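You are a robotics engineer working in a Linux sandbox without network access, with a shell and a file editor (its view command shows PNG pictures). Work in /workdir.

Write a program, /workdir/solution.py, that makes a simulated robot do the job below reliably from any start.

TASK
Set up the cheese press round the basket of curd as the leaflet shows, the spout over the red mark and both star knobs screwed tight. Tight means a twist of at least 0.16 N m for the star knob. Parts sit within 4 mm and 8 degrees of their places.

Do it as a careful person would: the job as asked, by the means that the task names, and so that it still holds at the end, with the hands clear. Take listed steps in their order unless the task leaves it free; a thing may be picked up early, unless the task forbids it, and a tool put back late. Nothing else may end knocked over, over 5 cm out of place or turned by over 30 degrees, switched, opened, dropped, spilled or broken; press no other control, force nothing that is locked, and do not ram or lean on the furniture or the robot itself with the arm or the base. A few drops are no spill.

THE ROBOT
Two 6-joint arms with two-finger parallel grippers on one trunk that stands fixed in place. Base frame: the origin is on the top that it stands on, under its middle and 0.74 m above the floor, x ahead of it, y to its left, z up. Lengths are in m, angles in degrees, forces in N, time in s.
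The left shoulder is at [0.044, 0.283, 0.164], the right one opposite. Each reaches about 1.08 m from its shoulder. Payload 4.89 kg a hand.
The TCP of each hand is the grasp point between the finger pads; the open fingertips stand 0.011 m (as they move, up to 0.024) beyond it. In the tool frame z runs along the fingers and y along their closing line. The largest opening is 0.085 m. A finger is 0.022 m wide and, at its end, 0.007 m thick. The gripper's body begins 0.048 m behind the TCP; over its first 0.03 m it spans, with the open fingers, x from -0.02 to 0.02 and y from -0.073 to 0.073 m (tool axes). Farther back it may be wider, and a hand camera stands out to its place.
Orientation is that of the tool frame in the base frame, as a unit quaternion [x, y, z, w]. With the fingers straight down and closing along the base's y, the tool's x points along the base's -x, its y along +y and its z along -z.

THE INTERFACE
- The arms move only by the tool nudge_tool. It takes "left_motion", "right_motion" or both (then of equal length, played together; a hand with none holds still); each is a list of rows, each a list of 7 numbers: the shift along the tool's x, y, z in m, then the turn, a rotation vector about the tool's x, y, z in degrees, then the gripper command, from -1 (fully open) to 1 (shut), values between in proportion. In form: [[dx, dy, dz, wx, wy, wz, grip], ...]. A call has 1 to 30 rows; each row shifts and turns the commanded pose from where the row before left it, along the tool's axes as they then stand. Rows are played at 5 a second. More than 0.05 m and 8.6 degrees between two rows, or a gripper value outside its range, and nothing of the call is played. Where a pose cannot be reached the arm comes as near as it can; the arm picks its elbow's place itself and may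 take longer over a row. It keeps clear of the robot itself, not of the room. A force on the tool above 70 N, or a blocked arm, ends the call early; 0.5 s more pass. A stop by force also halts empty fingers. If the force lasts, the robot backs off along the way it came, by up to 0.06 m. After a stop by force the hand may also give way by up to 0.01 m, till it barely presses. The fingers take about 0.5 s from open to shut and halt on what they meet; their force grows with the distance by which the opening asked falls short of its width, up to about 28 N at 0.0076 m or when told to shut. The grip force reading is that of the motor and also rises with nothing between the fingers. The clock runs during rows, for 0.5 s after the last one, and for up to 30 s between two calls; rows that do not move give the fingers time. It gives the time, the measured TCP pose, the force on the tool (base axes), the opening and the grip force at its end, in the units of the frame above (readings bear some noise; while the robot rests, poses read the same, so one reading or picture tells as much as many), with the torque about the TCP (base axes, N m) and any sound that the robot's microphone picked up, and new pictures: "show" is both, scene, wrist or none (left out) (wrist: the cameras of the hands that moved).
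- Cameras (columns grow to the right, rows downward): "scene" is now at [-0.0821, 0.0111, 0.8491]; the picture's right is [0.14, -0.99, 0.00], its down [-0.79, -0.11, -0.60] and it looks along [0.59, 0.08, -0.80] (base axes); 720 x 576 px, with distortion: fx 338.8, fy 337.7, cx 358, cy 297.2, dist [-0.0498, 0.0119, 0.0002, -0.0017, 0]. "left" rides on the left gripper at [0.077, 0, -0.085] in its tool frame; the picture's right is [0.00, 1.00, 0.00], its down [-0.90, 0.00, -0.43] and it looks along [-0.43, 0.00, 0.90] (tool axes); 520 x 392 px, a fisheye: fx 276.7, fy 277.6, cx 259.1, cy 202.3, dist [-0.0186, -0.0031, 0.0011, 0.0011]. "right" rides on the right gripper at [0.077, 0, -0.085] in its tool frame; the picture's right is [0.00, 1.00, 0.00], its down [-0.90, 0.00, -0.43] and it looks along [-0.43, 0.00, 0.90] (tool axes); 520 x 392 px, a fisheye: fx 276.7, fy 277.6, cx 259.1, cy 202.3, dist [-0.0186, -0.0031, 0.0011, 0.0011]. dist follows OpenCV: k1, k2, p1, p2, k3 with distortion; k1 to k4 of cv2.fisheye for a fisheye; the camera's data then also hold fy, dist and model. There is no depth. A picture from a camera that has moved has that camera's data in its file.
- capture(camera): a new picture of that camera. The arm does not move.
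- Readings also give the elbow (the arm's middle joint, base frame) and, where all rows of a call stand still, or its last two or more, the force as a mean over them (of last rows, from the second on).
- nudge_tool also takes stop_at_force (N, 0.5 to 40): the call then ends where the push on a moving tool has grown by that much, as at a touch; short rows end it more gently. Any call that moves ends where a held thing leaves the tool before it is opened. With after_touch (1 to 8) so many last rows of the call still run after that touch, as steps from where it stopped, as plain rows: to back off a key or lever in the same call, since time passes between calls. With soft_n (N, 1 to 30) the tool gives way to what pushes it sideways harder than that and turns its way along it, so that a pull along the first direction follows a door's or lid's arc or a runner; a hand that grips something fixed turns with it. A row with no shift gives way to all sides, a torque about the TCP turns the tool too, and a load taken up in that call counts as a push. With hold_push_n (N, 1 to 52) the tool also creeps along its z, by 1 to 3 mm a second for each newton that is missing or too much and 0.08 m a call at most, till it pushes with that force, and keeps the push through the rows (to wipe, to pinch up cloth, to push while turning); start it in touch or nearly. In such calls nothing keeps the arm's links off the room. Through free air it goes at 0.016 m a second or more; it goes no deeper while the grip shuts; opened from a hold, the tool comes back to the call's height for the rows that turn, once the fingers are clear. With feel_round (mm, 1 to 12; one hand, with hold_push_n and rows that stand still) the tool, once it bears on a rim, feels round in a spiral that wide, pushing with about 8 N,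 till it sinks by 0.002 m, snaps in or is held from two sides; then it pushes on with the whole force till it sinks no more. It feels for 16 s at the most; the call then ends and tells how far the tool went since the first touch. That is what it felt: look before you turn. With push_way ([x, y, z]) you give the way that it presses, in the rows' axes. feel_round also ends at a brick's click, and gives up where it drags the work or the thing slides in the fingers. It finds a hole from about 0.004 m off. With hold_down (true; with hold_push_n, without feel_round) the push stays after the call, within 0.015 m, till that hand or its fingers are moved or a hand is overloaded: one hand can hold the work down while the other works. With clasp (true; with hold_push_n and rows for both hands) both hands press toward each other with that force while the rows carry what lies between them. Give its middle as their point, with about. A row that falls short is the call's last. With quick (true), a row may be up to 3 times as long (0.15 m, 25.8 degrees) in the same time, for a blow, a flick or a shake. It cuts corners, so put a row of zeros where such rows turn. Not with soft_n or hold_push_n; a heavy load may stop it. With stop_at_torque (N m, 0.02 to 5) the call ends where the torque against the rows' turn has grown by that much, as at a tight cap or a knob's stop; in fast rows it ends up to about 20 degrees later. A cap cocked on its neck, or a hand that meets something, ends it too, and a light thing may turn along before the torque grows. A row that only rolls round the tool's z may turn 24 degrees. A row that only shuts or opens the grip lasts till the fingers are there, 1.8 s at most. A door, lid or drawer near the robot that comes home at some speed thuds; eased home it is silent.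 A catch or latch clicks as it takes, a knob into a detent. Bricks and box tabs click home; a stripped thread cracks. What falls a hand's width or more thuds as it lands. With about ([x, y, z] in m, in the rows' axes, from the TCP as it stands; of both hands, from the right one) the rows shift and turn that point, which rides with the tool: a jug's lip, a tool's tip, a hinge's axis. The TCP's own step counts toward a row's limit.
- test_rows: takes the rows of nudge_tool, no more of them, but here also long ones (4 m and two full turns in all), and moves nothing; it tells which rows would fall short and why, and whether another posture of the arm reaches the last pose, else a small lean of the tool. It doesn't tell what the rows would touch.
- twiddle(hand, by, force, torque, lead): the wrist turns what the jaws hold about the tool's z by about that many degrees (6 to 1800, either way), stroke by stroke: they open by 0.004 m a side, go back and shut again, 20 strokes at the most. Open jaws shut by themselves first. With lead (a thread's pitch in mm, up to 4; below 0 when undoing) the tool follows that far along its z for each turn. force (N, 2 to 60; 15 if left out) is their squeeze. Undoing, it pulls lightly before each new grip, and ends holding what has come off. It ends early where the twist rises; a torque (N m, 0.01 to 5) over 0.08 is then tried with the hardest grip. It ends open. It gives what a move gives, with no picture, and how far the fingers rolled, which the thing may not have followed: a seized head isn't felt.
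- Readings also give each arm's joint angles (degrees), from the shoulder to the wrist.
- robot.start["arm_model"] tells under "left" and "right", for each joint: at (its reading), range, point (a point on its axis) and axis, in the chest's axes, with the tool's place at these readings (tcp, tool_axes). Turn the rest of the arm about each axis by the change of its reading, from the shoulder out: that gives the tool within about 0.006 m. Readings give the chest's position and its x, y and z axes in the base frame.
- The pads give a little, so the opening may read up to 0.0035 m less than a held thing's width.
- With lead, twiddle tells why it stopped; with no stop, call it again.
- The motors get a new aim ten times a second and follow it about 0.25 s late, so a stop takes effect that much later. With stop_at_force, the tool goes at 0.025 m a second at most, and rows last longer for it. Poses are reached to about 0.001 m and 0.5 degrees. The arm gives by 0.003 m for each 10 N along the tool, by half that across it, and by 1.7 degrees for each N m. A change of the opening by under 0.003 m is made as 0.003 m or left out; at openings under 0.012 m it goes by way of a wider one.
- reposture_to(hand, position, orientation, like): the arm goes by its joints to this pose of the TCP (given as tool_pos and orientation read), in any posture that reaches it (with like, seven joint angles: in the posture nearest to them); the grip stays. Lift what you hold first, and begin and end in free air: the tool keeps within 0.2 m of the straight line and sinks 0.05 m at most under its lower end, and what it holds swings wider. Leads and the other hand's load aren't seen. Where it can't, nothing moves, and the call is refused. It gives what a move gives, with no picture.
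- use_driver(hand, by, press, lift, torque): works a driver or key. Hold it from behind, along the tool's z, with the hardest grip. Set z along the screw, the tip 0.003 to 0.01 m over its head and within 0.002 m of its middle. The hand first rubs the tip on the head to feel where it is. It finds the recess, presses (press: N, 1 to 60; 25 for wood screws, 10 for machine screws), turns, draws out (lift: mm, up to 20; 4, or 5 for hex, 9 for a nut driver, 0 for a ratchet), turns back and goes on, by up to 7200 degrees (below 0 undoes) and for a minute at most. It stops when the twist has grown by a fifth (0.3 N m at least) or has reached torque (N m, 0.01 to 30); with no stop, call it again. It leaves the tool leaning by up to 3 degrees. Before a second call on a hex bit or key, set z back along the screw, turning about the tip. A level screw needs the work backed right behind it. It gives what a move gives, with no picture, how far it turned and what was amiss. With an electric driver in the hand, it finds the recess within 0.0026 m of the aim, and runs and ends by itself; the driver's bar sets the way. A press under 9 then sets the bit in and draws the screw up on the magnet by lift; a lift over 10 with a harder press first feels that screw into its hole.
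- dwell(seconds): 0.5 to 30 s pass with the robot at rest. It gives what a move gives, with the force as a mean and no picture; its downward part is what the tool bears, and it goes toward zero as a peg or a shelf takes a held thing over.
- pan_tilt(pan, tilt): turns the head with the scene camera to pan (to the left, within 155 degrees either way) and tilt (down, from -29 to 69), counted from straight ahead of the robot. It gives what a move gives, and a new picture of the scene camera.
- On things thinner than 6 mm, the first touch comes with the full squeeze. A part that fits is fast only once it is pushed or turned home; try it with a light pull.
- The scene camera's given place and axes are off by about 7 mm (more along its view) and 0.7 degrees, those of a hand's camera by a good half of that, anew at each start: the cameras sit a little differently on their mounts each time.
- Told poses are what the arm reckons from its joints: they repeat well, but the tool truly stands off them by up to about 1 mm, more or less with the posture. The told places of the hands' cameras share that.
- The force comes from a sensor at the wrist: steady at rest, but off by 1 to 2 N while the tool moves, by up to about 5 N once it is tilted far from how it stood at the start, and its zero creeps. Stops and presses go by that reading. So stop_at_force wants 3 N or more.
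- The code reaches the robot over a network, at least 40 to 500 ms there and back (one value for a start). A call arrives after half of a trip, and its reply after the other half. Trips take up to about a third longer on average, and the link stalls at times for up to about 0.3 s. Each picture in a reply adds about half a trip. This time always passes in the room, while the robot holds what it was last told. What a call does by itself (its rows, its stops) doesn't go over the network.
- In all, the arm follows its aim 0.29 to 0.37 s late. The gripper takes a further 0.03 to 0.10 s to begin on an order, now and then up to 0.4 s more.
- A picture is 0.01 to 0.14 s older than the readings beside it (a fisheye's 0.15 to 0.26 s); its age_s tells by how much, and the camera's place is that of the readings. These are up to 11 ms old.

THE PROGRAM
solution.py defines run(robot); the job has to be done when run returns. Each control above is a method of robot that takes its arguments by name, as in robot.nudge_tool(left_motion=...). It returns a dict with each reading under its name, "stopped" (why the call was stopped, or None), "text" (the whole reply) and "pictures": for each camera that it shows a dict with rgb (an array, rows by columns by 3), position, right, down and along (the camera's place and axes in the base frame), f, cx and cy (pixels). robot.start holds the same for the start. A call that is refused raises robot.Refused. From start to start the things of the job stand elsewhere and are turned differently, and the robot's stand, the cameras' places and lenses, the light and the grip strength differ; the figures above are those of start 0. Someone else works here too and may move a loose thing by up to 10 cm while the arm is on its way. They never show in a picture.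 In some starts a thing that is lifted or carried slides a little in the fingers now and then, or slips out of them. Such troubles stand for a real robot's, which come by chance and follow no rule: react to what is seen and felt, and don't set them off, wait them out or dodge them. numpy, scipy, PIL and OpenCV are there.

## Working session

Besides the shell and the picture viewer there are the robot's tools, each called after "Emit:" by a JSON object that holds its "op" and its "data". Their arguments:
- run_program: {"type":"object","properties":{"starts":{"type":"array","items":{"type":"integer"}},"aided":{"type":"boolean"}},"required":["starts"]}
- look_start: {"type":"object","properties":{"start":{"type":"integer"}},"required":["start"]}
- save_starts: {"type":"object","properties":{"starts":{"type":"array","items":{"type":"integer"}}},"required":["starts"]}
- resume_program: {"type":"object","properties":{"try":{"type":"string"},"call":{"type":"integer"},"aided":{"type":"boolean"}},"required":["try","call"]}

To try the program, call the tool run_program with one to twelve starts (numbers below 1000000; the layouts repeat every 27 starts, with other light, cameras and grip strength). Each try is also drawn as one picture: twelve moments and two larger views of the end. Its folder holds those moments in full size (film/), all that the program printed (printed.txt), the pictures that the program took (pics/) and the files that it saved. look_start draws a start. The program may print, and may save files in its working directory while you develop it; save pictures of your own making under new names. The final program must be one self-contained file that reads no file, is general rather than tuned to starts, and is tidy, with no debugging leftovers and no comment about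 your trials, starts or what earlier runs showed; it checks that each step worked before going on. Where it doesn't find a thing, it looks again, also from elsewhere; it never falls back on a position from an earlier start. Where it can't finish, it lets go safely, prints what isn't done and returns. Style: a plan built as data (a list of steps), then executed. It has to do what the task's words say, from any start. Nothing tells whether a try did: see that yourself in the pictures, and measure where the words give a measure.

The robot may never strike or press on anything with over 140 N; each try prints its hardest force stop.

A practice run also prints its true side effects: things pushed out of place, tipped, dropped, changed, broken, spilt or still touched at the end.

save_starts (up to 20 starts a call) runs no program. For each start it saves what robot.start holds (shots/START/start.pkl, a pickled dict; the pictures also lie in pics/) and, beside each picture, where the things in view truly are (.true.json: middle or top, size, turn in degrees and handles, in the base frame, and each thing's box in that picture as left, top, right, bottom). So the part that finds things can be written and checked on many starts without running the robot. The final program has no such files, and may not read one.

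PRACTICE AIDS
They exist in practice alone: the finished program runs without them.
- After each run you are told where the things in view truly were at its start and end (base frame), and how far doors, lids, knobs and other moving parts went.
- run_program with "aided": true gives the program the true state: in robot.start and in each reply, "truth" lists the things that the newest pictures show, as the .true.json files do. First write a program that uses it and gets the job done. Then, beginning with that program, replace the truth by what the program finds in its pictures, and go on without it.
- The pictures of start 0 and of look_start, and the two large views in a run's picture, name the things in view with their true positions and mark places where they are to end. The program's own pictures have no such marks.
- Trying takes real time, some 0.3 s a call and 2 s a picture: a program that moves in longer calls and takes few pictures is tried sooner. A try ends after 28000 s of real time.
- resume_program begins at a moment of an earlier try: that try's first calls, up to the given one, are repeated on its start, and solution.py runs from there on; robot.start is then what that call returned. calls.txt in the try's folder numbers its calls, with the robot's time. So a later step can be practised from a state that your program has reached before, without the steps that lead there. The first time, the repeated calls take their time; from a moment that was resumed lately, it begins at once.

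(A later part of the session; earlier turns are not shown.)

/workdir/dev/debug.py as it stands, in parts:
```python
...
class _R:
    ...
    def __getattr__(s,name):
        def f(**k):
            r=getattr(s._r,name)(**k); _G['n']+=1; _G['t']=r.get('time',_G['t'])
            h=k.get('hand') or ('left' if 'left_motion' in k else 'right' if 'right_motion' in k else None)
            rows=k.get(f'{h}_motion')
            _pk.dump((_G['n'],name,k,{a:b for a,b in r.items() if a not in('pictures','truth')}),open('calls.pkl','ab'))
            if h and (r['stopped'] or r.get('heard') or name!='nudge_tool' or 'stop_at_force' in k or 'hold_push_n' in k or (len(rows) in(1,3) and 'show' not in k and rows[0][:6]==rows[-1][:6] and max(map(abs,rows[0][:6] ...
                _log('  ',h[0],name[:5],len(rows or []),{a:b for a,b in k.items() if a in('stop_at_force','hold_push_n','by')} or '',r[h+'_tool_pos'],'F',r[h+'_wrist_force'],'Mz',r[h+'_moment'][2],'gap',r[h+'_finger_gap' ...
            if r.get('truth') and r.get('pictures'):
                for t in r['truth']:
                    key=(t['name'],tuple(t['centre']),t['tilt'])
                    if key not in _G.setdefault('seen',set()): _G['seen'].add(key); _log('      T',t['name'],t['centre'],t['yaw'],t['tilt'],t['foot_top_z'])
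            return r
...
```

```bash
cd /workdir; sed -i "s/tuple(t\['centre'\]),t\['tilt'\])/tuple(t['centre']),t.get('tilt'))/; s/t\['yaw'\],t\['tilt'\],t\['foot_top_z'\]/t.get('yaw'),t.get('tilt'),t.get('foot_top_z'))/; s/t.get('foot_top_z')))/t.get('foot_top_z'))/; s/for t in r\['truth'\]:/for t in [t for t in r['truth'] if 'shirt' not in t['name'] and 'tub' not in t['name']]:/" dev/debug.py; grep -n "foot_top" dev/debug.py; sed -n '/carry_out whey/,/carry_out cross/p' runs/020_start1/printed.txt | cut -c1-170
```

```text
48:                    if key not in _G.setdefault('seen',set()): _G['seen'].add(key); _log('      T',t['name'],t['centre'],t.get('yaw'),t.get('tilt'),t.get('foot_top_z'))
[20 48] > carry_out whey pan into the recess, its spout over the red mark
[20 48] > take right whey pan (0.2138,-0.2352,0.0521,y-20.9,t0.0) lean 0 spin -90 score 0.045
[21 52]    r nudge 1  [0.6352, 0.1505, 0.2804] F [-0.3, -1.2, 1.0] Mz 0.0 gap 0.022   
[23 59]    loose basket(108,-168,16) collar(235,-142,16) pan(192,-292,16) collar(195,-84,16) disc(641,119,16) knob(498,237,16) knob(550,283,16) bar(683,268,24) block(576,
[23 59]     fit whey pan 1 (0.1924,-0.2918,0.0164,y34.2,t0.0) d [ 0.  -0.2  0.3] q0.99 s1.00  
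[25 62]     fit whey pan 2 (0.1928,-0.2916,0.0168,y34.3,t0.0) d [0.4 0.2 0.5] q0.92 s0.93  
[26 63]       settle [ 0.2 -0.2  9.7] -> [-1.   0.  -0.1] [-0.06 -0.34  0.25]
[27 64]       settle [-1.   0.  -0.1] -> [ 0.9 -0.2 -0. ] [0.04 0.23 0.25]
[28 65]       settle [ 0.9 -0.2 -0. ] -> [-0.1 -0.2 -0.1] [ 0.04  0.23 -0.23]
[29 66]       settle [-0.1 -0.2 -0.1] -> [ 0.  -0.2 -0.1] [-0.06 -0.34 -0.23]
[30 67]       settle [ 0.  -0.2 -0.1] -> [-0.1 -0.2 -0.1] [0.15 0.2  0.25]
[31 70]    r nudge 9 {'stop_at_force': 4.0} [0.2141, -0.2355, 0.0527] F [-0.1, 0.2, 0.1] Mz 0.0 gap 0.022   
[32 71]     fit whey pan 1 (0.1928,-0.2916,0.0166,y34.4,t0.0) d [ 0.   0.1 -0.3] q0.75 s0.77  
[33 73]    r nudge 1  [0.214, -0.2355, 0.0527] F [-0.3, -0.6, 2.1] Mz 0.0 gap 0.0044   
[34 75] > insert right whey pan (0.2140,-0.2351,0.0526,y-20.6,t0.0) lean 0 spin -90 score 0.045 
[35 77]    r nudge 30  [0.214, -0.2347, 0.2187] F [0.3, 0.4, -0.3] Mz -0.02 gap 0.0 stopped in row 5 (right hand): the held thing left the tool; the commanded pose is now
[35 77] > put_back right whey pan (0.2140,-0.2351,0.0526,y-20.6,t0.0) lean 0 spin -90 score 0.045
whey pan into the recess, its spout over the red mark: the right arm did not arrive (stopped in row 5 (right hand): the held thing left the tool; the commanded pose is no
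[38 84]       T whey pan [0.229, -0.231, 0.027] 105.0 0 [0.016, 0.038]
[38 84]     find whey pan ['(0.2134,-0.2347,0.0162,y14.3,t0.0)q0.97 s1.00']
[38 84]    loose basket(108,-168,16) collar(235,-142,16) collar(195,-84,16) disc(641,119,16) knob(498,237,16) knob(550,283,16) bar(683,268,24) block(576,194,16) pan(213,-
[38 84] > take right whey pan (0.2528,-0.1890,0.0522,y-40.7,t0.0) lean 0 spin -90 score 0.045
[39 86]    r nudge 1  [0.2142, -0.2348, 0.2803] F [-0.2, -0.3, 0.1] Mz -0.02 gap 0.022   
[41 92]    loose basket(108,-168,16) collar(235,-142,16) collar(195,-84,16) disc(641,119,16) knob(498,237,16) knob(550,283,16) bar(683,268,24) block(576,194,16) pan(213,-
[41 92]     fit whey pan 1 (0.2132,-0.2348,0.0165,y14.6,t0.0) d [-0.2 -0.1  0.2] q0.96 s1.00  
[43 94]     fit whey pan 2 (0.2136,-0.2346,0.0166,y14.6,t0.0) d [0.4 0.2 0.1] q0.91 s0.93  
[44 96]       settle [-0.7 -0.8  9.8] -> [ 0.4 -0.1  0.2] [ 0.15  0.07 -0.05]
[45 98]    r nudge 9 {'stop_at_force': 4.0} [0.2532, -0.1886, 0.0525] F [-0.4, -0.1, 0.1] Mz 0.01 gap 0.022   
[46 100]     fit whey pan 1 (0.2138,-0.2344,0.0166,y14.6,t0.0) d [0.1 0.2 0. ] q0.75 s0.77  
[47 101]    r nudge 1  [0.2534, -0.1884, 0.0529] F [0.0, -0.5, 1.1] Mz 0.01 gap 0.0044   
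[48 103] > insert right whey pan (0.2528,-0.1885,0.0526,y-40.4,t0.0) lean 0 spin -90 score 0.045 
[50 111]       T whey pan [0.403, -0.016, 0.246] -54.0 1 [0.234, 0.258]
[50 111]     fit whey pan 1 (0.4141,-0.0076,0.2359,y-144.6,t0.2) d [-1.6 -1.  -0.1] q0.75 s0.73  
[50 111]     fit whey pan 1 (0.4146,-0.0071,0.2351,y-144.2,t0.6) d [-1.1 -0.5 -0.9] q0.86 s0.73  
[50 111]     fit press 1 (0.4146,-0.0061,-0.0001,y35.6,t0.0) d [-0.3 -0.2 -0.1] q0.91 s0.39  
[52 122]    r nudge 30 {'stop_at_force': 6} [0.4715, -0.0241, 0.1041] F [0.4, 0.2, -0.3] Mz 0.0 gap 0.0044   
[53 124]    r nudge 6 {'stop_at_force': 6} [0.471, -0.0235, 0.0752] F [0.2, 0.2, 0.1] Mz -0.02 gap 0.0044   
[54 125]       T whey pan [0.424, -0.016, 0.049] 36.0 0 [0.037, 0.061]
[54 125]     fit whey pan 1 (0.4148,-0.0031,0.0384,y-54.5,t0.2) d [ 0.2  0.9 -0.1] q0.84 s0.73  
[54 125]     fit whey pan 1 (0.4146,-0.0030,0.0381,y-54.3,t0.1) d [ 0.1  1.  -0.4] q0.87 s0.73  
[54 125]     fit press 2 (0.4147,-0.0062,-0.0002,y35.5,t0.0) d [ 0.1 -0.  -0.2] q0.82 s0.33  
[55 126]       settle [-0.   3.   3.5] -> [-0.2  0.   0.2] [-0.17 -0.02 -0.  ]
[56 128]    r nudge 6 {'stop_at_force': 4.0} [0.4712, -0.0261, 0.0638] F [-0.7, -0.3, 1.0] Mz 0.0 gap 0.0044 TOUCH  
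[57 130]    r nudge 1  [0.4712, -0.0261, 0.0638] F [-0.6, -0.4, 0.7] Mz -0.01 gap 0.022   
[58 134] > check_seat right  (0.0000,0.0000,0.0270,y-90.0,t0.0)
[59 135]       T whey pan [0.424, -0.019, 0.038] 36.0 0 [0.027, 0.049]
[59 135]     fit press 1 (0.4153,-0.0062,0.0001,y35.7,t0.0) d [ 0.6 -0.   0.1] q0.85 s0.97  
[59 135]     fit whey pan 1 (0.4149,-0.0063,0.0273,y-54.6,t0.0) d [-0.4 -0.1  0.3] q0.96 s1.00  
[59 135] > carry_out curd basket onto the pan
[59 135] > take right curd basket (0.0702,-0.1459,0.1040,y-120.1,t0.0) lean 0 spin 300 score 0.055
[60 136]    r nudge 1  [0.4703, -0.0266, 0.2346] F [0.1, -0.1, 0.3] Mz -0.04 gap 0.028   
[62 141]    loose basket(108,-168,16) collar(235,-142,16) collar(195,-84,16) disc(641,119,16) knob(498,237,16) knob(550,283,16) bar(683,268,24) block(576,194,16)
[62 141]     fit curd basket 1 (0.1078,-0.1683,0.0162,y-0.8,t0.0) d [-0.  -0.6  0.1] q1.00 s1.00  
[64 144]     fit curd basket 2 (0.1078,-0.1685,0.0165,y-0.7,t0.0) d [-0.  -0.2  0.3] q0.98 s0.93  
[65 145]       settle [-1.1  0.1  9.5] -> [ 0.  -0.1  0.1] [-0.06  0.1  -0.14]
[66 148]    r nudge 9 {'stop_at_force': 4.0} [0.0707, -0.1459, 0.1041] F [0.3, -0.7, 0.4] Mz -0.01 gap 0.028   
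[67 149]     fit curd basket 1 (0.1078,-0.1684,0.0163,y-0.9,t0.0) d [ 0.   0.1 -0.2] q0.95 s0.82  
[68 151]    r nudge 1  [0.0707, -0.146, 0.1041] F [0.2, 0.4, 0.4] Mz 0.03 gap 0.0052   
[69 153]    r nudge 6  [0.0708, -0.1464, 0.1492] F [-0.1, -0.4, 0.4] Mz -0.02 gap 0.0 stopped in row 6 (right hand): the held thing left the tool; the commanded pose is n
[69 153] > put_back right curd basket (0.0705,-0.1460,0.1043,y-120.9,t0.0) lean 0 spin 300 score 0.055
curd basket onto the pan: the right arm did not arrive (stopped in row 6 (right hand): the held thing left the tool; the commanded pose is now the measured one)
[72 157]       T curd basket [0.107, -0.167, 0.061] 33.0 0 [0.016, 0.106]
[72 157]     find curd basket ['(0.1060,-0.1672,0.0161,y-0.4,t0.0)q1.00 s1.00']
[72 157]    loose collar(235,-142,16) collar(195,-84,16) disc(641,119,16) knob(498,237,16) knob(550,283,16) bar(683,268,24) block(576,194,16) basket(106,-167,16)
[72 157] > take right curd basket (0.0685,-0.1452,0.1041,y-120.4,t0.0) lean 0 spin 300 score 0.055
[73 159]    r nudge 1  [0.0711, -0.1461, 0.2804] F [-0.5, -0.1, -0.1] Mz -0.03 gap 0.028   
[75 161]    loose collar(235,-142,16) collar(195,-84,16) disc(641,119,16) knob(498,237,16) knob(550,283,16) bar(683,268,24) block(576,194,16) basket(106,-167,16)
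[75 161]     fit curd basket 1 (0.1062,-0.1672,0.0161,y-0.2,t0.0) d [ 0.2  0.1 -0. ] q1.00 s1.00  
[77 164]     fit curd basket 2 (0.1061,-0.1673,0.0162,y-0.0,t0.0) d [-0.  -0.1  0.1] q0.99 s0.93  
[78 165]       settle [-0.2  0.4  9.8] -> [-0.5  0.3  0.2] [ 0.27 -0.24  0.07]
[79 166]       settle [-0.5  0.3  0.2] -> [ 0.6  0.1 -0.5] [-0.26 -0.02  0.07]
[80 167]       settle [ 0.6  0.1 -0.5] -> [-0.4  0.2  0.7] [-0.1  -0.06  0.07]
[81 168]       settle [-0.4  0.2  0.7] -> [ 0.4 -0.7 -0.5] [0.55 0.19 0.07]
[82 170]       settle [ 0.4 -0.7 -0.5] -> [-0.5  0.2 -0.4] [-0.26 -0.02 -0.44]
[83 172]    r nudge 9 {'stop_at_force': 4.0} [0.0689, -0.1454, 0.1051] F [-0.1, -0.5, 1.4] Mz 0.0 gap 0.028   
[84 173]     fit curd basket 1 (0.1061,-0.1673,0.0160,y-0.2,t0.0) d [-0.1  0.  -0.1] q0.95 s0.83  
[85 175]    r nudge 1  [0.0687, -0.1455, 0.1051] F [-1.7, -1.8, 3.0] Mz -0.05 gap 0.0048   
[86 177] > insert right curd basket (0.0685,-0.1454,0.1040,y-120.2,t0.0) lean 0 spin 300 score 0.055 
[88 182]       T curd basket [0.414, -0.008, 0.281] 98.0 0 [0.235, 0.326]
[88 182]     fit curd basket 1 (0.4138,-0.0088,0.2358,y65.5,t0.1) d [-1.5 -1.1  0.1] q0.65 s0.63  
[88 182]     fit curd basket 1 (0.4150,-0.0101,0.2360,y65.5,t1.3) d [-0.3 -2.4  0.4] q0.61 s0.64  
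[88 182]     fit press 1 (0.4149,-0.0066,-0.0000,y35.8,t0.0) d [-0.4 -0.4 -0. ] q0.76 s0.61  
[90 193]    r nudge 30 {'stop_at_force': 6} [0.3904, 0.0283, 0.1567] F [0.1, -0.6, -2.3] Mz -0.01 gap 0.0048   
[91 194]    r nudge 2 {'stop_at_force': 6} [0.39, 0.0282, 0.1469] F [0.4, -1.0, -2.1] Mz 0.0 gap 0.0048   
[92 196]       T curd basket [0.414, -0.006, 0.102] 8.0 1 [0.057, 0.148]
[92 196]     fit curd basket 1 (0.4133,-0.0055,0.0577,y-24.5,t0.4) d [-0.7 -0.3  0. ] q0.95 s0.63  
[92 196]     fit curd basket 1 (0.4134,-0.0055,0.0577,y-24.4,t0.3) d [-0.6 -0.3  0. ] q0.95 s0.63  
[92 196]     fit press 2 (0.4146,-0.0062,-0.0002,y35.8,t0.0) d [-0.3  0.4 -0.2] q0.82 s0.54  
[93 197]       settle [-0.5  0.4  4.9] -> [-0.3 -0.2  0.3] [ 0.14 -0.07  0.24]
[94 200]    r nudge 13 {'stop_at_force': 4.0} [0.3907, 0.0273, 0.1203] F [1.0, -0.6, -1.9] Mz -0.01 gap 0.0048 TOUCH  
[95 202]    r nudge 1  [0.3907, 0.0273, 0.1203] F [0.5, -0.3, 0.7] Mz -0.01 gap 0.028   
[96 205] > check_seat right  (-0.0004,0.0001,0.0310,y-60.0,t0.0)
[97 206]       T curd basket [0.415, -0.007, 0.076] 9.0 0 [0.031, 0.121]
[97 206]     fit press 1 (0.4146,-0.0063,0.0000,y35.7,t0.0) d [ 0.  -0.1  0. ] q0.91 s0.62  
[97 206]     fit curd basket 1 (0.4144,-0.0071,0.0312,y-25.0,t0.0) d [ 0.2 -0.7  0.2] q0.98 s0.97  
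[97 206] > carry_out pressing disc into the basket
[97 206] > take right pressing disc (0.6411,0.1187,0.0650,y-149.9,t0.0) lean 0 spin 300 score 0.054
[98 207]    r nudge 1  [0.3902, 0.026, 0.2351] F [-0.6, -0.4, -0.1] Mz -0.02 gap 0.036   
[100 212]    loose collar(235,-142,16) collar(195,-84,16) disc(641,119,16) knob(498,237,16) knob(550,283,16) bar(683,268,24) block(576,194,16)
[100 212]     fit pressing disc 1 (0.6411,0.1187,0.0159,y0.9,t0.0) d [ 0.  -0.  -0.1] q0.96 s1.00  
[102 214]       T folded green t-shirt [0.904, 0.466, 0.052] 45.0 0 [0.042, 0.062]
[102 214]       T folded red t-shirt [0.899, 0.474, 0.01] 44.0 0 [-0.002, 0.022]
[102 214]       T folded grey t-shirt [0.903, 0.475, 0.031] 46.0 0 [0.018, 0.043]
[102 214]     fit pressing disc 2 (0.6414,0.1188,0.0153,y1.3,t0.0) d [ 0.3  0.  -0.6] q0.93 s0.97  
[103 216]       settle [ 0.4 -0.4 10.6] -> [ 0.2 -0.2  0.3] [ 0.16  0.28 -0.05]
[104 217]       settle [ 0.2 -0.2  0.3] -> [-0.   0.8 -0.3] [ 0.09 -0.33 -0.05]
[105 218]       settle [-0.   0.8 -0.3] -> [ 0.2 -0.4 -0.5] [ 0.06 -0.22 -0.05]
[106 219]       settle [ 0.2 -0.4 -0.5] -> [-0.7 -0.3  0. ] [-0.17  0.19 -0.05]
[107 220]       settle [-0.7 -0.3  0. ] -> [ 0.3 -0.1  0.1] [-0.17  0.19 -0.05]
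[108 223]    r nudge 9 {'stop_at_force': 4.0} [0.6416, 0.119, 0.0643] F [0.5, 0.0, 1.2] Mz 0.0 gap 0.036   
[109 224]     fit pressing disc 1 (0.6412,0.1187,0.0154,y1.2,t0.0) d [-0.2 -0.   0.1] q1.00 s0.75  
[110 226]    r nudge 1  [0.6415, 0.119, 0.0645] F [0.2, -1.0, 1.6] Mz 0.01 gap 0.0196   
[111 228] > insert right pressing disc (0.6412,0.1187,0.0644,y-148.8,t0.0) lean 0 spin 300 score 0.054 
[113 233]       T pressing disc [0.414, -0.006, 0.258] 105.0 0 [0.235, 0.281]
[113 233]     fit pressing disc 1 (0.4134,-0.0060,0.2342,y65.4,t0.2) d [-0.6  0.2  0. ] q0.58 s0.78  
[113 233]     fit pressing disc 1 (0.4144,-0.0073,0.2373,y65.4,t1.2) d [ 0.4 -1.1  3.2] q0.58 s0.79  
[113 233]     fit press 1 (0.4150,-0.0061,-0.0001,y35.7,t0.0) d [ 0.4  0.2 -0.1] q0.84 s0.79  
[115 241]    r nudge 18 {'stop_at_force': 6} [0.4146, -0.0076, 0.1774] F [-0.2, -0.9, 0.0] Mz 0.0 gap 0.0196   
[116 242]       T pressing disc [0.415, -0.007, 0.152] 16.0 0 [0.129, 0.175]
[116 242]     fit pressing disc 1 (0.4137,-0.0072,0.1284,y-24.2,t0.1) d [-0.8 -0.2  0. ] q0.71 s0.78  
[116 242]     fit pressing disc 1 (0.4137,-0.0069,0.1295,y-24.1,t2.2) d [-0.8  0.2  1.2] q0.68 s0.77  
[116 242]     fit press 2 (0.4147,-0.0061,0.0000,y35.6,t0.0) d [-0.3  0.   0. ] q0.88 s0.68  
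[117 243]       settle [-0.9 -0.3  3.4] -> [ 0.1 -0.2  0.2] [-0.   -0.    0.35]
[118 244]       settle [ 0.1 -0.2  0.2] -> [ 0.2  0.8 -0.1] [ 0.01 -0.11 -0.11]
[119 246]       settle [ 0.2  0.8 -0.1] -> [ 0.1 -0.1 -0.3] [ 0.01 -0.11 -0.11]
[120 251]    r nudge 24 {'stop_at_force': 4.0} [0.4151, -0.007, 0.1297] F [0.3, 0.4, 1.0] Mz -0.01 gap 0.0196 TOUCH  
[121 253]    r nudge 1  [0.4151, -0.007, 0.1296] F [0.2, 0.0, 0.7] Mz -0.01 gap 0.0364   
[122 255] > check_seat right  (-0.0006,-0.0005,0.0810,y-60.0,t0.0)
[123 256]       T pressing disc [0.415, -0.007, 0.104] 16.0 0 [0.081, 0.127]
[123 256]     fit press 1 (0.4147,-0.0060,0.0000,y35.7,t0.0) d [-0.1  0.1  0. ] q0.86 s0.66  
[123 256]     fit disc's peg 1 (0.4143,-0.0073,0.0810,y-24.3,t0.0) d [-0.2 -0.5  0. ] q1.00 s1.00  
[123 256] > carry_out pressing block over the disc's peg
[123 256] > take right pressing block (0.5756,0.1939,0.0700,y-149.7,t0.0) lean 0 spin 330 score 0.055
[124 258]    r nudge 1  [0.4154, -0.0077, 0.2349] F [0.1, -0.5, 0.0] Mz -0.02 gap 0.0552   
[126 262]    loose collar(235,-142,16) collar(195,-84,16) knob(498,237,16) knob(550,283,16) bar(683,268,24) block(576,194,16)
[126 262]     fit pressing block 1 (0.5751,0.1938,0.0159,y0.7,t0.0) d [-0.5 -0.1 -0.1] q0.86 s1.00  
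[128 265]     fit pressing block 2 (0.5755,0.1938,0.0145,y0.9,t0.0) d [ 0.4  0.1 -1.4] q0.89 s1.00  
[129 266]       settle [-0.2 -0.  11.6] -> [-0.3 -0.1 -0.2] [-0.21 -0.53 -0.06]
[130 268]       settle [-0.3 -0.1 -0.2] -> [-0.1 -0.  -0.2] [-0.06  0.22 -0.06]
[131 270]    r nudge 9 {'stop_at_force': 4.0} [0.5754, 0.1941, 0.0682] F [0.0, -0.2, 1.2] Mz 0.01 gap 0.0552   
[132 271]     fit pressing block 1 (0.5757,0.1938,0.0148,y0.5,t0.0) d [ 0.1 -0.1  0.3] q0.81 s1.00  
[133 274]    r nudge 1  [0.5754, 0.1941, 0.0683] F [-0.1, -1.0, 0.2] Mz -0.01 gap 0.0392   
[134 276] > insert right pressing block (0.5757,0.1938,0.0688,y-149.5,t0.0) lean 0 spin 330 score 0.055 
[136 281]       T pressing block [0.415, -0.007, 0.261] -43.0 0 [0.236, 0.286]
[136 281]     fit pressing block 1 (0.4142,-0.0065,0.2346,y-84.3,t0.3) d [-0.6  0.4  0.1] q0.65 s0.95  
[136 281]     fit pressing block 1 (0.4145,-0.0061,0.2356,y-84.2,t1.3) d [-0.3  0.8  1. ] q0.69 s0.97  
[136 281]     fit press 1 (0.4148,-0.0056,0.0001,y35.8,t0.0) d [0.1 0.4 0.1] q0.85 s0.85  
[138 289]    r nudge 17 {'stop_at_force': 6} [0.4138, -0.0066, 0.1886] F [-0.2, -0.6, 0.1] Mz 0.0 gap 0.0392   
[139 290]       T pressing block [0.414, -0.006, 0.162] 48.0 1 [0.136, 0.187]
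[139 290]     fit pressing block 1 (0.4135,-0.0063,0.1353,y6.0,t0.0) d [0.1 0.8 0. ] q0.58 s0.95  
[139 290]     fit pressing block 1 (0.4143,-0.0055,0.1356,y6.0,t1.5) d [0.8 1.6 0.4] q0.65 s0.95  
[139 290]     fit press 2 (0.4148,-0.0058,0.0000,y35.8,t0.0) d [ 0.  -0.2  0. ] q0.83 s0.76  
[140 292]       settle [-1.1  0.6  4.6] -> [0.3 0.4 0.3] [-0.28  0.14  0.03]
[141 293]       settle [0.3 0.4 0.3] -> [0.3 0.2 0.1] [-0.39  0.11 -0.11]
[142 294]       settle [0.3 0.2 0.1] -> [0.3 0.3 0. ] [ 0.37 -0.01  0.  ]
[143 295]       settle [0.3 0.3 0. ] -> [ 0.1 -0.9 -0.2] [ 0.37 -0.01  0.  ]
[144 296]       settle [ 0.1 -0.9 -0.2] -> [-0.   0.1 -0.4] [-0.39  0.11 -0.11]
[145 301]    r nudge 21 {'stop_at_force': 4.0} [0.4154, -0.0063, 0.1457] F [-0.7, -1.5, 4.3] Mz 0.0 gap 0.0392   
[146 302]    r nudge 1  [0.4154, -0.0064, 0.1438] F [1.1, -0.7, 0.8] Mz -0.01 gap 0.0548   
[147 305] > check_seat right  (-0.0011,-0.0008,0.0930,y-30.0,t0.0)
[148 306]       T pressing block [0.415, -0.006, 0.118] 47.0 0 [0.093, 0.143]
[148 306]     fit press 1 (0.4149,-0.0061,-0.0001,y35.7,t0.0) d [ 0.1 -0.2 -0.1] q0.86 s0.94  
[148 306]     fit block's bore 1 (0.4137,-0.0071,0.0930,y5.8,t0.0) d [-0.8  0.3 -0. ] q1.00 s1.00  
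[148 306] > carry_out cross bar over both rods
```

```bash
cd /workdir; sed -n '/carry_out whey/,/carry_out cross/p' runs/020_start9/printed.txt | grep -v "settle\|loose" | cut -c1-190
```

```text
[20 54] > carry_out whey pan into the recess, its spout over the red mark
[20 54] > take right whey pan (0.2054,-0.2516,0.0522,y-11.6,t0.0) lean 0 spin -90 score 0.045
[21 58]    r nudge 1  [0.5273, 0.1902, 0.2812] F [-0.4, -0.7, -0.8] Mz 0.0 gap 0.0224   
[23 65]     fit whey pan 1 (0.1932,-0.3111,0.0162,y43.4,t0.0) d [-0.  -0.4  0. ] q0.94 s1.00  
[25 68]     fit whey pan 2 (0.1929,-0.3112,0.0160,y43.5,t0.0) d [-0.3 -0.  -0.2] q0.90 s0.93  
[29 75]    r nudge 9 {'stop_at_force': 4.0} [0.2054, -0.2516, 0.0554] F [-0.2, 0.2, 0.1] Mz 0.02 gap 0.0224   
[30 76]     fit whey pan 1 (0.1927,-0.3114,0.0161,y43.6,t0.0) d [-0.3 -0.2  0. ] q0.80 s0.77  
[31 78]    r nudge 1  [0.2053, -0.2516, 0.0553] F [-0.4, 0.0, 0.2] Mz 0.0 gap 0.0045   
[32 80] > insert right whey pan (0.2046,-0.2522,0.0521,y-11.4,t0.0) lean 0 spin -90 score 0.045 
[35 90]       T whey pan [0.331, -0.02, 0.244] -43.0 2 [0.23, 0.258]
[35 90]     fit whey pan 1 (0.3419,-0.0084,0.2345,y-133.4,t0.2) d [-0.8 -1.  -0.1] q0.72 s0.73  
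[35 90]     fit whey pan 1 (0.3418,-0.0081,0.2332,y-133.2,t1.3) d [-1.  -0.7 -1.3] q0.88 s0.73  
[35 90]     fit press 1 (0.3426,-0.0077,-0.0001,y46.9,t0.0) d [-0.3 -0.4 -0.1] q0.87 s0.36  
[37 101]    r nudge 30 {'stop_at_force': 6} [0.4013, -0.0178, 0.1076] F [-0.1, -0.3, -1.1] Mz 0.0 gap 0.0045   
[38 104]    r nudge 6 {'stop_at_force': 6} [0.4014, -0.0179, 0.079] F [-0.1, -0.9, -1.6] Mz 0.0 gap 0.0045   
[39 105]       T whey pan [0.353, -0.021, 0.05] 47.0 0 [0.039, 0.061]
[39 105]     fit whey pan 1 (0.3419,-0.0092,0.0399,y-43.0,t0.4) d [ 0.4  0.8 -0.1] q0.84 s0.73  
[39 105]     fit whey pan 1 (0.3416,-0.0090,0.0395,y-42.9,t0.3) d [ 0.2  0.9 -0.5] q0.84 s0.73  
[39 105]     fit press 2 (0.3426,-0.0076,-0.0001,y47.0,t0.0) d [ 0.   0.1 -0.1] q0.78 s0.33  
[42 110]    r nudge 6 {'stop_at_force': 4.0} [0.4017, -0.0159, 0.0667] F [0.0, -0.3, -0.5] Mz 0.01 gap 0.0045 TOUCH  
[43 111]    r nudge 1  [0.4017, -0.0159, 0.0667] F [-0.5, -0.6, -0.6] Mz 0.01 gap 0.0221   
[44 115] > check_seat right  (0.0000,0.0000,0.0270,y-90.0,t0.0)
[45 116]       T whey pan [0.354, -0.019, 0.038] 47.0 0 [0.027, 0.049]
[45 116]     fit press 1 (0.3433,-0.0073,0.0001,y47.1,t0.0) d [0.6 0.3 0.1] q0.80 s0.97  
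[45 116]     fit whey pan 1 (0.3425,-0.0073,0.0273,y-43.1,t0.0) d [-0.8  0.   0.3] q0.96 s1.00  
[45 116] > carry_out curd basket onto the pan
[45 116] > take right curd basket (0.0712,-0.0986,0.1042,y-121.4,t0.0) lean 0 spin 300 score 0.055
[46 118]    r nudge 1  [0.4017, -0.0167, 0.2344] F [0.2, 0.3, -0.6] Mz 0.0 gap 0.028   
[48 124]     fit curd basket 1 (0.1079,-0.1212,0.0162,y-1.7,t0.0) d [-0.4  0.1  0.1] q0.99 s1.00  
[50 127]     fit curd basket 2 (0.1079,-0.1212,0.0164,y-1.6,t0.0) d [-0.   0.   0.2] q0.98 s0.93  
[56 136]    r nudge 9 {'stop_at_force': 4.0} [0.0713, -0.0984, 0.1048] F [-0.1, -0.4, 0.2] Mz 0.0 gap 0.028   
[57 137]     fit curd basket 1 (0.1077,-0.1211,0.0163,y-1.8,t0.0) d [-0.2  0.  -0.1] q0.94 s0.82  
[58 139]    r nudge 1  [0.0713, -0.0983, 0.1051] F [0.4, 0.1, -0.1] Mz 0.02 gap 0.0051   
[59 141] > insert right curd basket (0.0707,-0.0982,0.1043,y-121.8,t0.0) lean 0 spin 300 score 0.055 
[61 149]       T curd basket [0.344, -0.006, 0.28] -67.0 0 [0.235, 0.326]
[61 149]     fit curd basket 1 (0.3437,-0.0045,0.2358,y-102.8,t0.2) d [ 1.1  1.6 -0. ] q0.94 s0.64  
[61 149]     fit curd basket 1 (0.3439,-0.0046,0.2357,y-102.8,t0.5) d [ 1.4  1.5 -0.1] q0.94 s0.64  
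[61 149]     fit press 1 (0.3430,-0.0072,0.0000,y47.0,t0.0) d [-0.3  0.1  0. ] q0.96 s0.52  
[63 160]    r nudge 30 {'stop_at_force': 6} [0.3117, 0.0207, 0.1573] F [-0.9, -0.6, -3.2] Mz 0.01 gap 0.0051   
[64 162]    r nudge 2 {'stop_at_force': 6} [0.3121, 0.0213, 0.1473] F [-0.5, -0.8, -3.2] Mz 0.0 gap 0.0051   
[65 163]       T curd basket [0.343, -0.008, 0.103] 23.0 0 [0.058, 0.148]
[65 163]     fit curd basket 1 (0.3427,-0.0068,0.0587,y-12.8,t0.1) d [0.4 0.5 0. ] q0.93 s0.63  
[65 163]     fit curd basket 1 (0.3429,-0.0066,0.0587,y-12.9,t0.5) d [ 0.6  0.8 -0. ] q0.95 s0.63  
[65 163]     fit press 2 (0.3428,-0.0074,-0.0001,y47.0,t0.0) d [-0.1 -0.1 -0.1] q0.92 s0.49  
[67 168]    r nudge 13 {'stop_at_force': 4.0} [0.3113, 0.0208, 0.1204] F [-0.2, -0.2, -3.1] Mz -0.01 gap 0.0051 TOUCH  
[68 170]    r nudge 1  [0.3113, 0.0208, 0.1204] F [-0.4, 0.1, -0.8] Mz 0.01 gap 0.028   
[69 173] > check_seat right  (-0.0005,0.0006,0.0310,y-60.0,t0.0)
[70 174]       T curd basket [0.342, -0.009, 0.076] 22.0 0 [0.031, 0.121]
[70 174]     fit press 1 (0.3430,-0.0076,0.0002,y46.9,t0.0) d [ 0.1 -0.3  0.2] q0.88 s0.63  
[70 174]     fit curd basket 1 (0.3419,-0.0078,0.0312,y-14.3,t0.0) d [-0.2 -0.2  0.2] q0.99 s0.96  
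[70 174] > carry_out pressing disc into the basket
[70 174] > take right pressing disc (0.5829,0.0820,0.0649,y-149.5,t0.0) lean 0 spin 300 score 0.055
[71 176]    r nudge 1  [0.3107, 0.0205, 0.2352] F [-0.9, -0.1, -0.6] Mz 0.0 gap 0.036   
[73 180]     fit pressing disc 1 (0.5831,0.0821,0.0159,y1.0,t0.0) d [ 0.2  0.  -0.1] q0.94 s1.00  
[75 184]     fit pressing disc 2 (0.5835,0.0823,0.0147,y1.0,t0.0) d [ 0.4  0.2 -1.2] q0.91 s0.94  
[78 189]    r nudge 9 {'stop_at_force': 4.0} [0.5839, 0.0822, 0.0628] F [-0.8, -0.3, 0.1] Mz 0.01 gap 0.036   
[79 191]     fit pressing disc 1 (0.5848,0.0832,0.0147,y0.9,t0.0) d [1.3 0.9 0. ] q0.47 s0.75  
[80 192]    r nudge 1  [0.5839, 0.0823, 0.0629] F [-0.9, -0.6, 0.0] Mz 0.0 gap 0.036   
pressing disc into the basket: the pressing disc is not where it was
[83 198]     find pressing disc ['(0.5830,0.0820,0.0159,y0.6,t0.0)q1.00 s1.00']
[83 198] > take right pressing disc (0.5830,0.0820,0.0649,y-149.4,t0.0) lean 0 spin 300 score 0.055
[84 199]    r nudge 1  [0.5842, 0.0825, 0.2804] F [0.1, -0.3, -0.3] Mz -0.01 gap 0.036   
[86 202]     fit pressing disc 1 (0.5833,0.0820,0.0158,y1.3,t0.0) d [ 0.3  0.  -0.1] q1.00 s1.00  
[88 205]     fit pressing disc 2 (0.5837,0.0823,0.0147,y1.4,t0.0) d [ 0.4  0.3 -1.1] q0.89 s0.94  
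[90 210]    r nudge 9 {'stop_at_force': 4.0} [0.5839, 0.0822, 0.0637] F [-0.5, 0.1, 0.6] Mz 0.01 gap 0.036   
[91 211]     fit pressing disc 1 (0.5852,0.0830,0.0147,y1.2,t0.0) d [1.5 0.7 0. ] q0.46 s0.73  
[92 212]    r nudge 1  [0.5839, 0.0821, 0.0637] F [-0.5, 0.0, 0.5] Mz 0.01 gap 0.036   
pressing disc into the basket: the pressing disc is not where it was
[95 218]     find pressing disc ['(0.5831,0.0822,0.0159,y0.6,t0.0)q1.00 s1.00', '(0.4316,0.2488,0.0160,y0.2,t0.0)q0.48 s1.00']
[95 218] > take right pressing disc (0.5831,0.0822,0.0649,y-149.4,t0.0) lean 0 spin 300 score 0.055
[96 220]    r nudge 1  [0.5831, 0.0819, 0.2804] F [-0.3, 0.0, -0.3] Mz -0.02 gap 0.036   
[98 222]     fit pressing disc 1 (0.5832,0.0819,0.0158,y1.3,t0.0) d [ 0.1 -0.3 -0.1] q0.96 s1.00  
[100 226]     fit pressing disc 2 (0.5835,0.0822,0.0150,y1.6,t0.0) d [ 0.2  0.3 -0.8] q0.90 s0.94  
[102 230]    r nudge 9 {'stop_at_force': 4.0} [0.5835, 0.0819, 0.0637] F [-0.5, -0.4, 0.1] Mz 0.01 gap 0.036   
[103 231]     fit pressing disc 1 (0.5850,0.0832,0.0150,y1.5,t0.0) d [ 1.5  0.9 -0. ] q0.49 s0.73  
[104 232]    r nudge 1  [0.5835, 0.0819, 0.0638] F [-0.4, -0.6, 0.5] Mz 0.01 gap 0.036   
pressing disc into the basket: the pressing disc is not where it was
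[107 238]     find pressing disc ['(0.5832,0.0818,0.0159,y0.6,t0.0)q1.00 s1.00']
[107 238] > take right pressing disc (0.5832,0.0818,0.0649,y-149.4,t0.0) lean 0 spin 300 score 0.055
[108 240]    r nudge 1  [0.5836, 0.0821, 0.2798] F [-0.2, -0.2, -0.4] Mz -0.01 gap 0.036   
[110 242]     fit pressing disc 1 (0.5831,0.0819,0.0159,y1.1,t0.0) d [-0.1  0.1 -0.1] q0.88 s1.00  
[112 246]     fit pressing disc 2 (0.5833,0.0821,0.0152,y1.3,t0.0) d [ 0.2  0.2 -0.7] q0.88 s0.94  
[117 254]    r nudge 9 {'stop_at_force': 4.0} [0.583, 0.0825, 0.0639] F [0.1, -0.2, 0.1] Mz 0.01 gap 0.036   
[118 255]     fit pressing disc 1 (0.5845,0.0829,0.0151,y1.2,t0.0) d [ 1.1  0.8 -0. ] q0.54 s0.73  
[119 257]    r nudge 1  [0.583, 0.0825, 0.064] F [0.5, -0.7, 0.2] Mz 0.01 gap 0.036   
pressing disc into the basket: the pressing disc is not where it was
[122 262]     find pressing disc ['(0.5833,0.0822,0.0159,y0.6,t0.0)q1.00 s1.00', '(0.4292,0.2582,-0.0000,y0.1,t0.0)q0.58 s1.00']
[122 262] > take right pressing disc (0.5833,0.0822,0.0649,y-149.4,t0.0) lean 0 spin 300 score 0.055
[123 264]    r nudge 1  [0.5826, 0.0811, 0.2801] F [0.2, -0.1, -0.3] Mz -0.02 gap 0.036   
[125 267]     fit pressing disc 1 (0.5828,0.0817,0.0158,y1.2,t0.0) d [-0.5 -0.5 -0.1] q0.94 s1.00  
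[127 270]     fit pressing disc 2 (0.5834,0.0821,0.0148,y1.6,t0.0) d [ 0.6  0.4 -1.1] q0.89 s0.94  
[132 278]    r nudge 9 {'stop_at_force': 4.0} [0.5833, 0.0823, 0.0633] F [0.1, -0.3, -0.1] Mz 0.0 gap 0.036   
[133 280]     fit pressing disc 1 (0.5847,0.0830,0.0148,y1.4,t0.0) d [1.3 0.8 0. ] q0.37 s0.73  
[134 281]    r nudge 1  [0.5833, 0.0823, 0.0635] F [0.4, 0.1, 0.0] Mz 0.0 gap 0.036   
pressing disc into the basket: the pressing disc is not where it was
[137 287]     find pressing disc ['(0.5829,0.0819,0.0159,y0.6,t0.0)q1.00 s1.00', '(0.4672,0.1402,0.0160,y-0.1,t0.0)q0.46 s1.00']
[137 287] > take right pressing disc (0.5829,0.0819,0.0649,y-149.4,t0.0) lean 0 spin 300 score 0.055
[138 288]    r nudge 1  [0.584, 0.0826, 0.2798] F [0.0, -0.2, -0.5] Mz 0.0 gap 0.036   
[140 291]     fit pressing disc 1 (0.5832,0.0820,0.0158,y1.3,t0.0) d [ 0.3  0.1 -0.1] q0.92 s1.00  
[142 294]     fit pressing disc 2 (0.5837,0.0824,0.0142,y1.4,t0.0) d [ 0.5  0.5 -1.6] q0.90 s0.94  
[148 304]    r nudge 9 {'stop_at_force': 4.0} [0.5837, 0.0819, 0.0629] F [-0.8, 0.9, 0.0] Mz -0.01 gap 0.036   
[149 305]     fit pressing disc 1 (0.5854,0.0831,0.0142,y1.3,t0.0) d [ 1.7  0.7 -0. ] q0.47 s0.71  
[150 306]    r nudge 1  [0.5836, 0.0821, 0.063] F [-0.6, 0.4, 0.2] Mz 0.0 gap 0.036   
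pressing disc into the basket: the pressing disc is not where it was
[153 312]     find pressing disc ['(0.5829,0.0823,0.0160,y0.3,t0.0)q1.00 s1.00', '(0.4588,0.1454,-0.0000,y0.0,t0.0)q0.46 s1.00']
[153 312] > take right pressing disc (0.5829,0.0823,0.0650,y-149.7,t0.0) lean 0 spin 300 score 0.055
[154 314]    r nudge 1  [0.584, 0.0822, 0.2805] F [-0.7, -0.2, -0.5] Mz -0.01 gap 0.036   
[156 316]     fit pressing disc 1 (0.5832,0.0821,0.0159,y1.0,t0.0) d [ 0.4 -0.2 -0.1] q0.92 s1.00  
[158 320]     fit pressing disc 2 (0.5837,0.0824,0.0144,y0.9,t0.0) d [ 0.4  0.3 -1.5] q0.88 s0.96  
[160 324]    r nudge 9 {'stop_at_force': 4.0} [0.5832, 0.082, 0.0637] F [-0.1, 0.1, 0.4] Mz 0.0 gap 0.036   
[161 325]     fit pressing disc 1 (0.5854,0.0830,0.0144,y0.8,t0.0) d [ 1.7  0.6 -0. ] q0.47 s0.71  
[162 327]    r nudge 1  [0.5832, 0.082, 0.0637] F [-0.1, 0.0, 0.5] Mz 0.01 gap 0.036   
pressing disc into the basket: the pressing disc is not where it was
[165 332]     find pressing disc ['(0.5830,0.0818,0.0159,y0.5,t0.0)q1.00 s1.00', '(0.4301,0.2576,0.0000,y-0.0,t0.0)q0.50 s1.00']
[165 332] > take right pressing disc (0.5830,0.0818,0.0649,y-149.5,t0.0) lean 0 spin 300 score 0.055
[166 334]    r nudge 1  [0.5837, 0.0832, 0.2795] F [-0.5, 0.6, -0.3] Mz -0.02 gap 0.036   
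[168 336]     fit pressing disc 1 (0.5829,0.0819,0.0159,y0.8,t0.0) d [-0.1  0.  -0. ] q0.92 s1.00  
[170 340]     fit pressing disc 2 (0.5832,0.0821,0.0153,y1.0,t0.0) d [ 0.2  0.3 -0.6] q0.90 s0.95  
[176 349]    r nudge 9 {'stop_at_force': 4.0} [0.583, 0.0828, 0.0645] F [-0.5, -0.1, 0.1] Mz 0.01 gap 0.036   
[177 350]     fit pressing disc 1 (0.5830,0.0822,0.0154,y1.0,t0.0) d [-0.2  0.1  0. ] q0.70 s0.76  
[178 352]    r nudge 1  [0.583, 0.0828, 0.0647] F [-0.4, -0.2, 0.6] Mz 0.01 gap 0.02   
[179 354] > insert right pressing disc (0.5830,0.0822,0.0644,y-149.0,t0.0) lean 0 spin 300 score 0.055 
[181 360]       T pressing disc [0.342, -0.009, 0.258] 124.0 0 [0.235, 0.281]
[181 360]     fit pressing disc 1 (0.3411,-0.0078,0.2341,y76.7,t0.2) d [-0.5  0.1  0. ] q0.66 s0.78  
[181 360]     fit pressing disc 1 (0.3412,-0.0078,0.2345,y76.7,t1.7) d [-0.5  0.1  0.4] q0.71 s0.78  
[181 360]     fit press 1 (0.3432,-0.0073,0.0000,y47.0,t0.0) d [0.3 0.3 0. ] q0.89 s0.80  
[183 368]    r nudge 18 {'stop_at_force': 6} [0.3423, -0.008, 0.1775] F [-0.1, 0.1, -0.5] Mz 0.0 gap 0.02   
[184 370]       T pressing disc [0.342, -0.009, 0.152] 35.0 0 [0.129, 0.175]
[184 370]     fit pressing disc 1 (0.3416,-0.0082,0.1283,y-12.9,t0.1) d [-0.5 -0.5  0.1] q0.64 s0.80  
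[184 370]     fit pressing disc 1 (0.3412,-0.0081,0.1297,y-12.9,t0.2) d [-0.9 -0.4  1.4] q0.78 s0.80  
[184 370]     fit press 2 (0.3430,-0.0074,0.0001,y46.9,t0.0) d [-0.2 -0.1  0.1] q0.91 s0.68  
[190 382]    r nudge 24 {'stop_at_force': 4.0} [0.3435, -0.0074, 0.1296] F [0.2, -0.3, 0.9] Mz -0.01 gap 0.02 TOUCH  
[191 383]    r nudge 1  [0.3435, -0.0074, 0.1296] F [-0.1, -0.4, 0.3] Mz 0.0 gap 0.0365   
[192 386] > check_seat right  (-0.0008,0.0006,0.0810,y-60.0,t0.0)
[193 387]       T pressing disc [0.343, -0.009, 0.104] 34.0 0 [0.081, 0.127]
[193 387]     fit press 1 (0.3431,-0.0073,0.0001,y47.0,t0.0) d [0.1 0.2 0.1] q0.86 s0.65  
[193 387]     fit disc's peg 1 (0.3427,-0.0072,0.0810,y-13.0,t0.0) d [0.7 0.2 0. ] q1.00 s1.00  
[193 387] > carry_out pressing block over the disc's peg
[193 387] > take right pressing block (0.5081,0.1483,0.0699,y-149.5,t0.0) lean 0 spin 330 score 0.055
[194 389]    r nudge 1  [0.3433, -0.0076, 0.2353] F [0.1, 0.1, -0.1] Mz -0.02 gap 0.0552   
[196 393]     find star knob ['(0.4246,0.1819,0.0160,y-11.8,t0.0)q1.00 s1.00', '(0.4708,0.2336,0.0160,y-11.3,t0.0)q1.00 s1.00']
[196 393]     fit pressing block 1 (0.5076,0.1484,0.0159,y0.8,t0.0) d [-0.5  0.  -0. ] q0.93 s1.00  
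[198 397]     fit pressing block 2 (0.5080,0.1482,0.0155,y1.2,t0.0) d [ 0.4 -0.1 -0.4] q0.93 s1.00  
[200 401]    r nudge 9 {'stop_at_force': 4.0} [0.5079, 0.1489, 0.0692] F [-0.4, -0.4, 0.8] Mz 0.02 gap 0.0552   
[201 402]     fit pressing block 1 (0.5080,0.1483,0.0155,y1.2,t0.0) d [0.  0.1 0. ] q0.93 s1.00  
[202 405]    r nudge 1  [0.5079, 0.1488, 0.0692] F [-0.5, -0.1, 0.8] Mz 0.01 gap 0.0387   
[203 407] > insert right pressing block (0.5080,0.1483,0.0695,y-148.8,t0.0) lean 0 spin 330 score 0.055 
[205 413]       T pressing block [0.344, -0.008, 0.256] -28.0 0 [0.231, 0.281]
[205 413]     fit pressing block 1 (0.3401,-0.0042,0.2354,y-73.1,t0.3) d [-3.8  2.7 -0. ] q0.46 s0.96  
[205 413]     fit pressing block 1 (0.3439,-0.0066,0.2313,y-73.1,t0.9) d [ 0.   0.3 -4.2] q0.69 s0.93  
[205 413]     fit press 1 (0.3430,-0.0076,0.0001,y47.0,t0.0) d [-0.  -0.3  0.1] q0.87 s0.84  
[207 421]    r nudge 16 {'stop_at_force': 6} [0.3433, -0.006, 0.1922] F [-0.3, -0.2, 0.2] Mz 0.01 gap 0.0384   
[208 422]       T pressing block [0.343, -0.007, 0.16] 62.0 1 [0.134, 0.185]
[208 422]     fit pressing block 1 (0.3424,-0.0064,0.1344,y17.2,t0.3) d [ 0.1  0.8 -0. ] q0.61 s0.95  
[208 422]     fit pressing block 1 (0.3403,-0.0070,0.1355,y17.1,t2.0) d [-1.9  0.2  1.1] q0.76 s0.92  
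[208 422]     fit press 2 (0.3430,-0.0076,-0.0000,y47.0,t0.0) d [-0. -0. -0.] q0.89 s0.78  
[211 427]    r nudge 21 {'stop_at_force': 4.0} [0.3434, -0.0064, 0.1814] F [-0.8, 0.1, 0.3] Mz 0.01 gap 0.0384 TOUCH  
[213 430]    r nudge 1 {'stop_at_force': 6} [0.3436, -0.0064, 0.1921] F [-0.1, -0.5, 0.3] Mz 0.0 gap 0.0384   
[214 431]       T pressing block [0.344, -0.008, 0.159] 62.0 2 [0.134, 0.185]
[214 431]     fit pressing block 1 (0.3421,-0.0075,0.1352,y17.1,t0.1) d [-0.5 -0.2 -0. ] q0.73 s0.90  
[214 431]     fit pressing block 1 (0.3394,-0.0097,0.1369,y16.9,t2.5) d [-3.1 -2.4  1.6] q0.60 s0.93  
[214 431]     fit press 1 (0.3428,-0.0076,-0.0001,y47.0,t0.0) d [-0.2  0.  -0.1] q0.84 s0.69  
[220 439]    r nudge 21 {'stop_at_force': 4.0} [0.3432, -0.0057, 0.1814] F [-1.1, -0.4, 0.8] Mz 0.02 gap 0.0384 TOUCH  
[222 442]    r nudge 1 {'stop_at_force': 6} [0.3438, -0.0064, 0.1924] F [0.3, -0.1, 0.5] Mz -0.01 gap 0.0384   
[223 444]       T pressing block [0.345, -0.008, 0.159] 62.0 2 [0.133, 0.185]
[223 444]     fit pressing block 1 (0.3425,-0.0079,0.1355,y17.3,t0.5) d [ 0.2  0.  -0. ] q0.70 s0.92  
[223 444]     fit pressing block 1 (0.3404,-0.0096,0.1365,y17.1,t2.5) d [-1.9 -1.6  0.9] q0.57 s0.93  
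[223 444]     fit press 1 (0.3430,-0.0073,-0.0001,y47.0,t0.0) d [ 0.2  0.3 -0.1] q0.86 s0.71  
[229 452]    r nudge 21 {'stop_at_force': 4.0} [0.3444, -0.0042, 0.1828] F [-1.6, -0.3, 0.8] Mz 0.0 gap 0.0384 TOUCH  
[231 455]    r nudge 1 {'stop_at_force': 6} [0.3438, -0.0059, 0.1919] F [0.0, -0.6, 0.0] Mz 0.0 gap 0.0384   
[232 456]       T pressing block [0.344, -0.007, 0.159] 62.0 2 [0.133, 0.185]
[232 456]     fit pressing block 1 (0.3429,-0.0066,0.1349,y17.3,t0.3) d [ 0.3  0.3 -0. ] q0.69 s0.92  
[232 456]     fit pressing block 1 (0.3448,-0.0057,0.1337,y17.3,t1.7) d [ 2.2  1.2 -1.2] q0.76 s0.92  
[232 456]     fit press 1 (0.3430,-0.0075,-0.0000,y47.0,t0.0) d [-0.  -0.1 -0. ] q0.85 s0.69  
[234 463]    r nudge 21 {'stop_at_force': 4.0} [0.3432, -0.0069, 0.1513] F [0.0, 0.6, 1.6] Mz 0.01 gap 0.0384 TOUCH  
[235 464]    r nudge 1  [0.3432, -0.0069, 0.1513] F [-0.1, 0.4, 0.8] Mz 0.0 gap 0.0557   
[236 467] > check_seat right  (-0.0002,0.0003,0.0930,y-30.0,t0.0)
[237 468]       T pressing block [0.343, -0.009, 0.118] 63.0 0 [0.093, 0.143]
[237 468]     fit press 1 (0.3430,-0.0074,0.0001,y47.0,t0.0) d [0.  0.1 0.1] q0.88 s0.95  
[237 468]     fit block's bore 1 (0.3423,-0.0081,0.0930,y16.9,t0.0) d [-0.5 -0.8  0. ] q0.92 s1.00  
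[237 468] > carry_out cross bar over both rods
```

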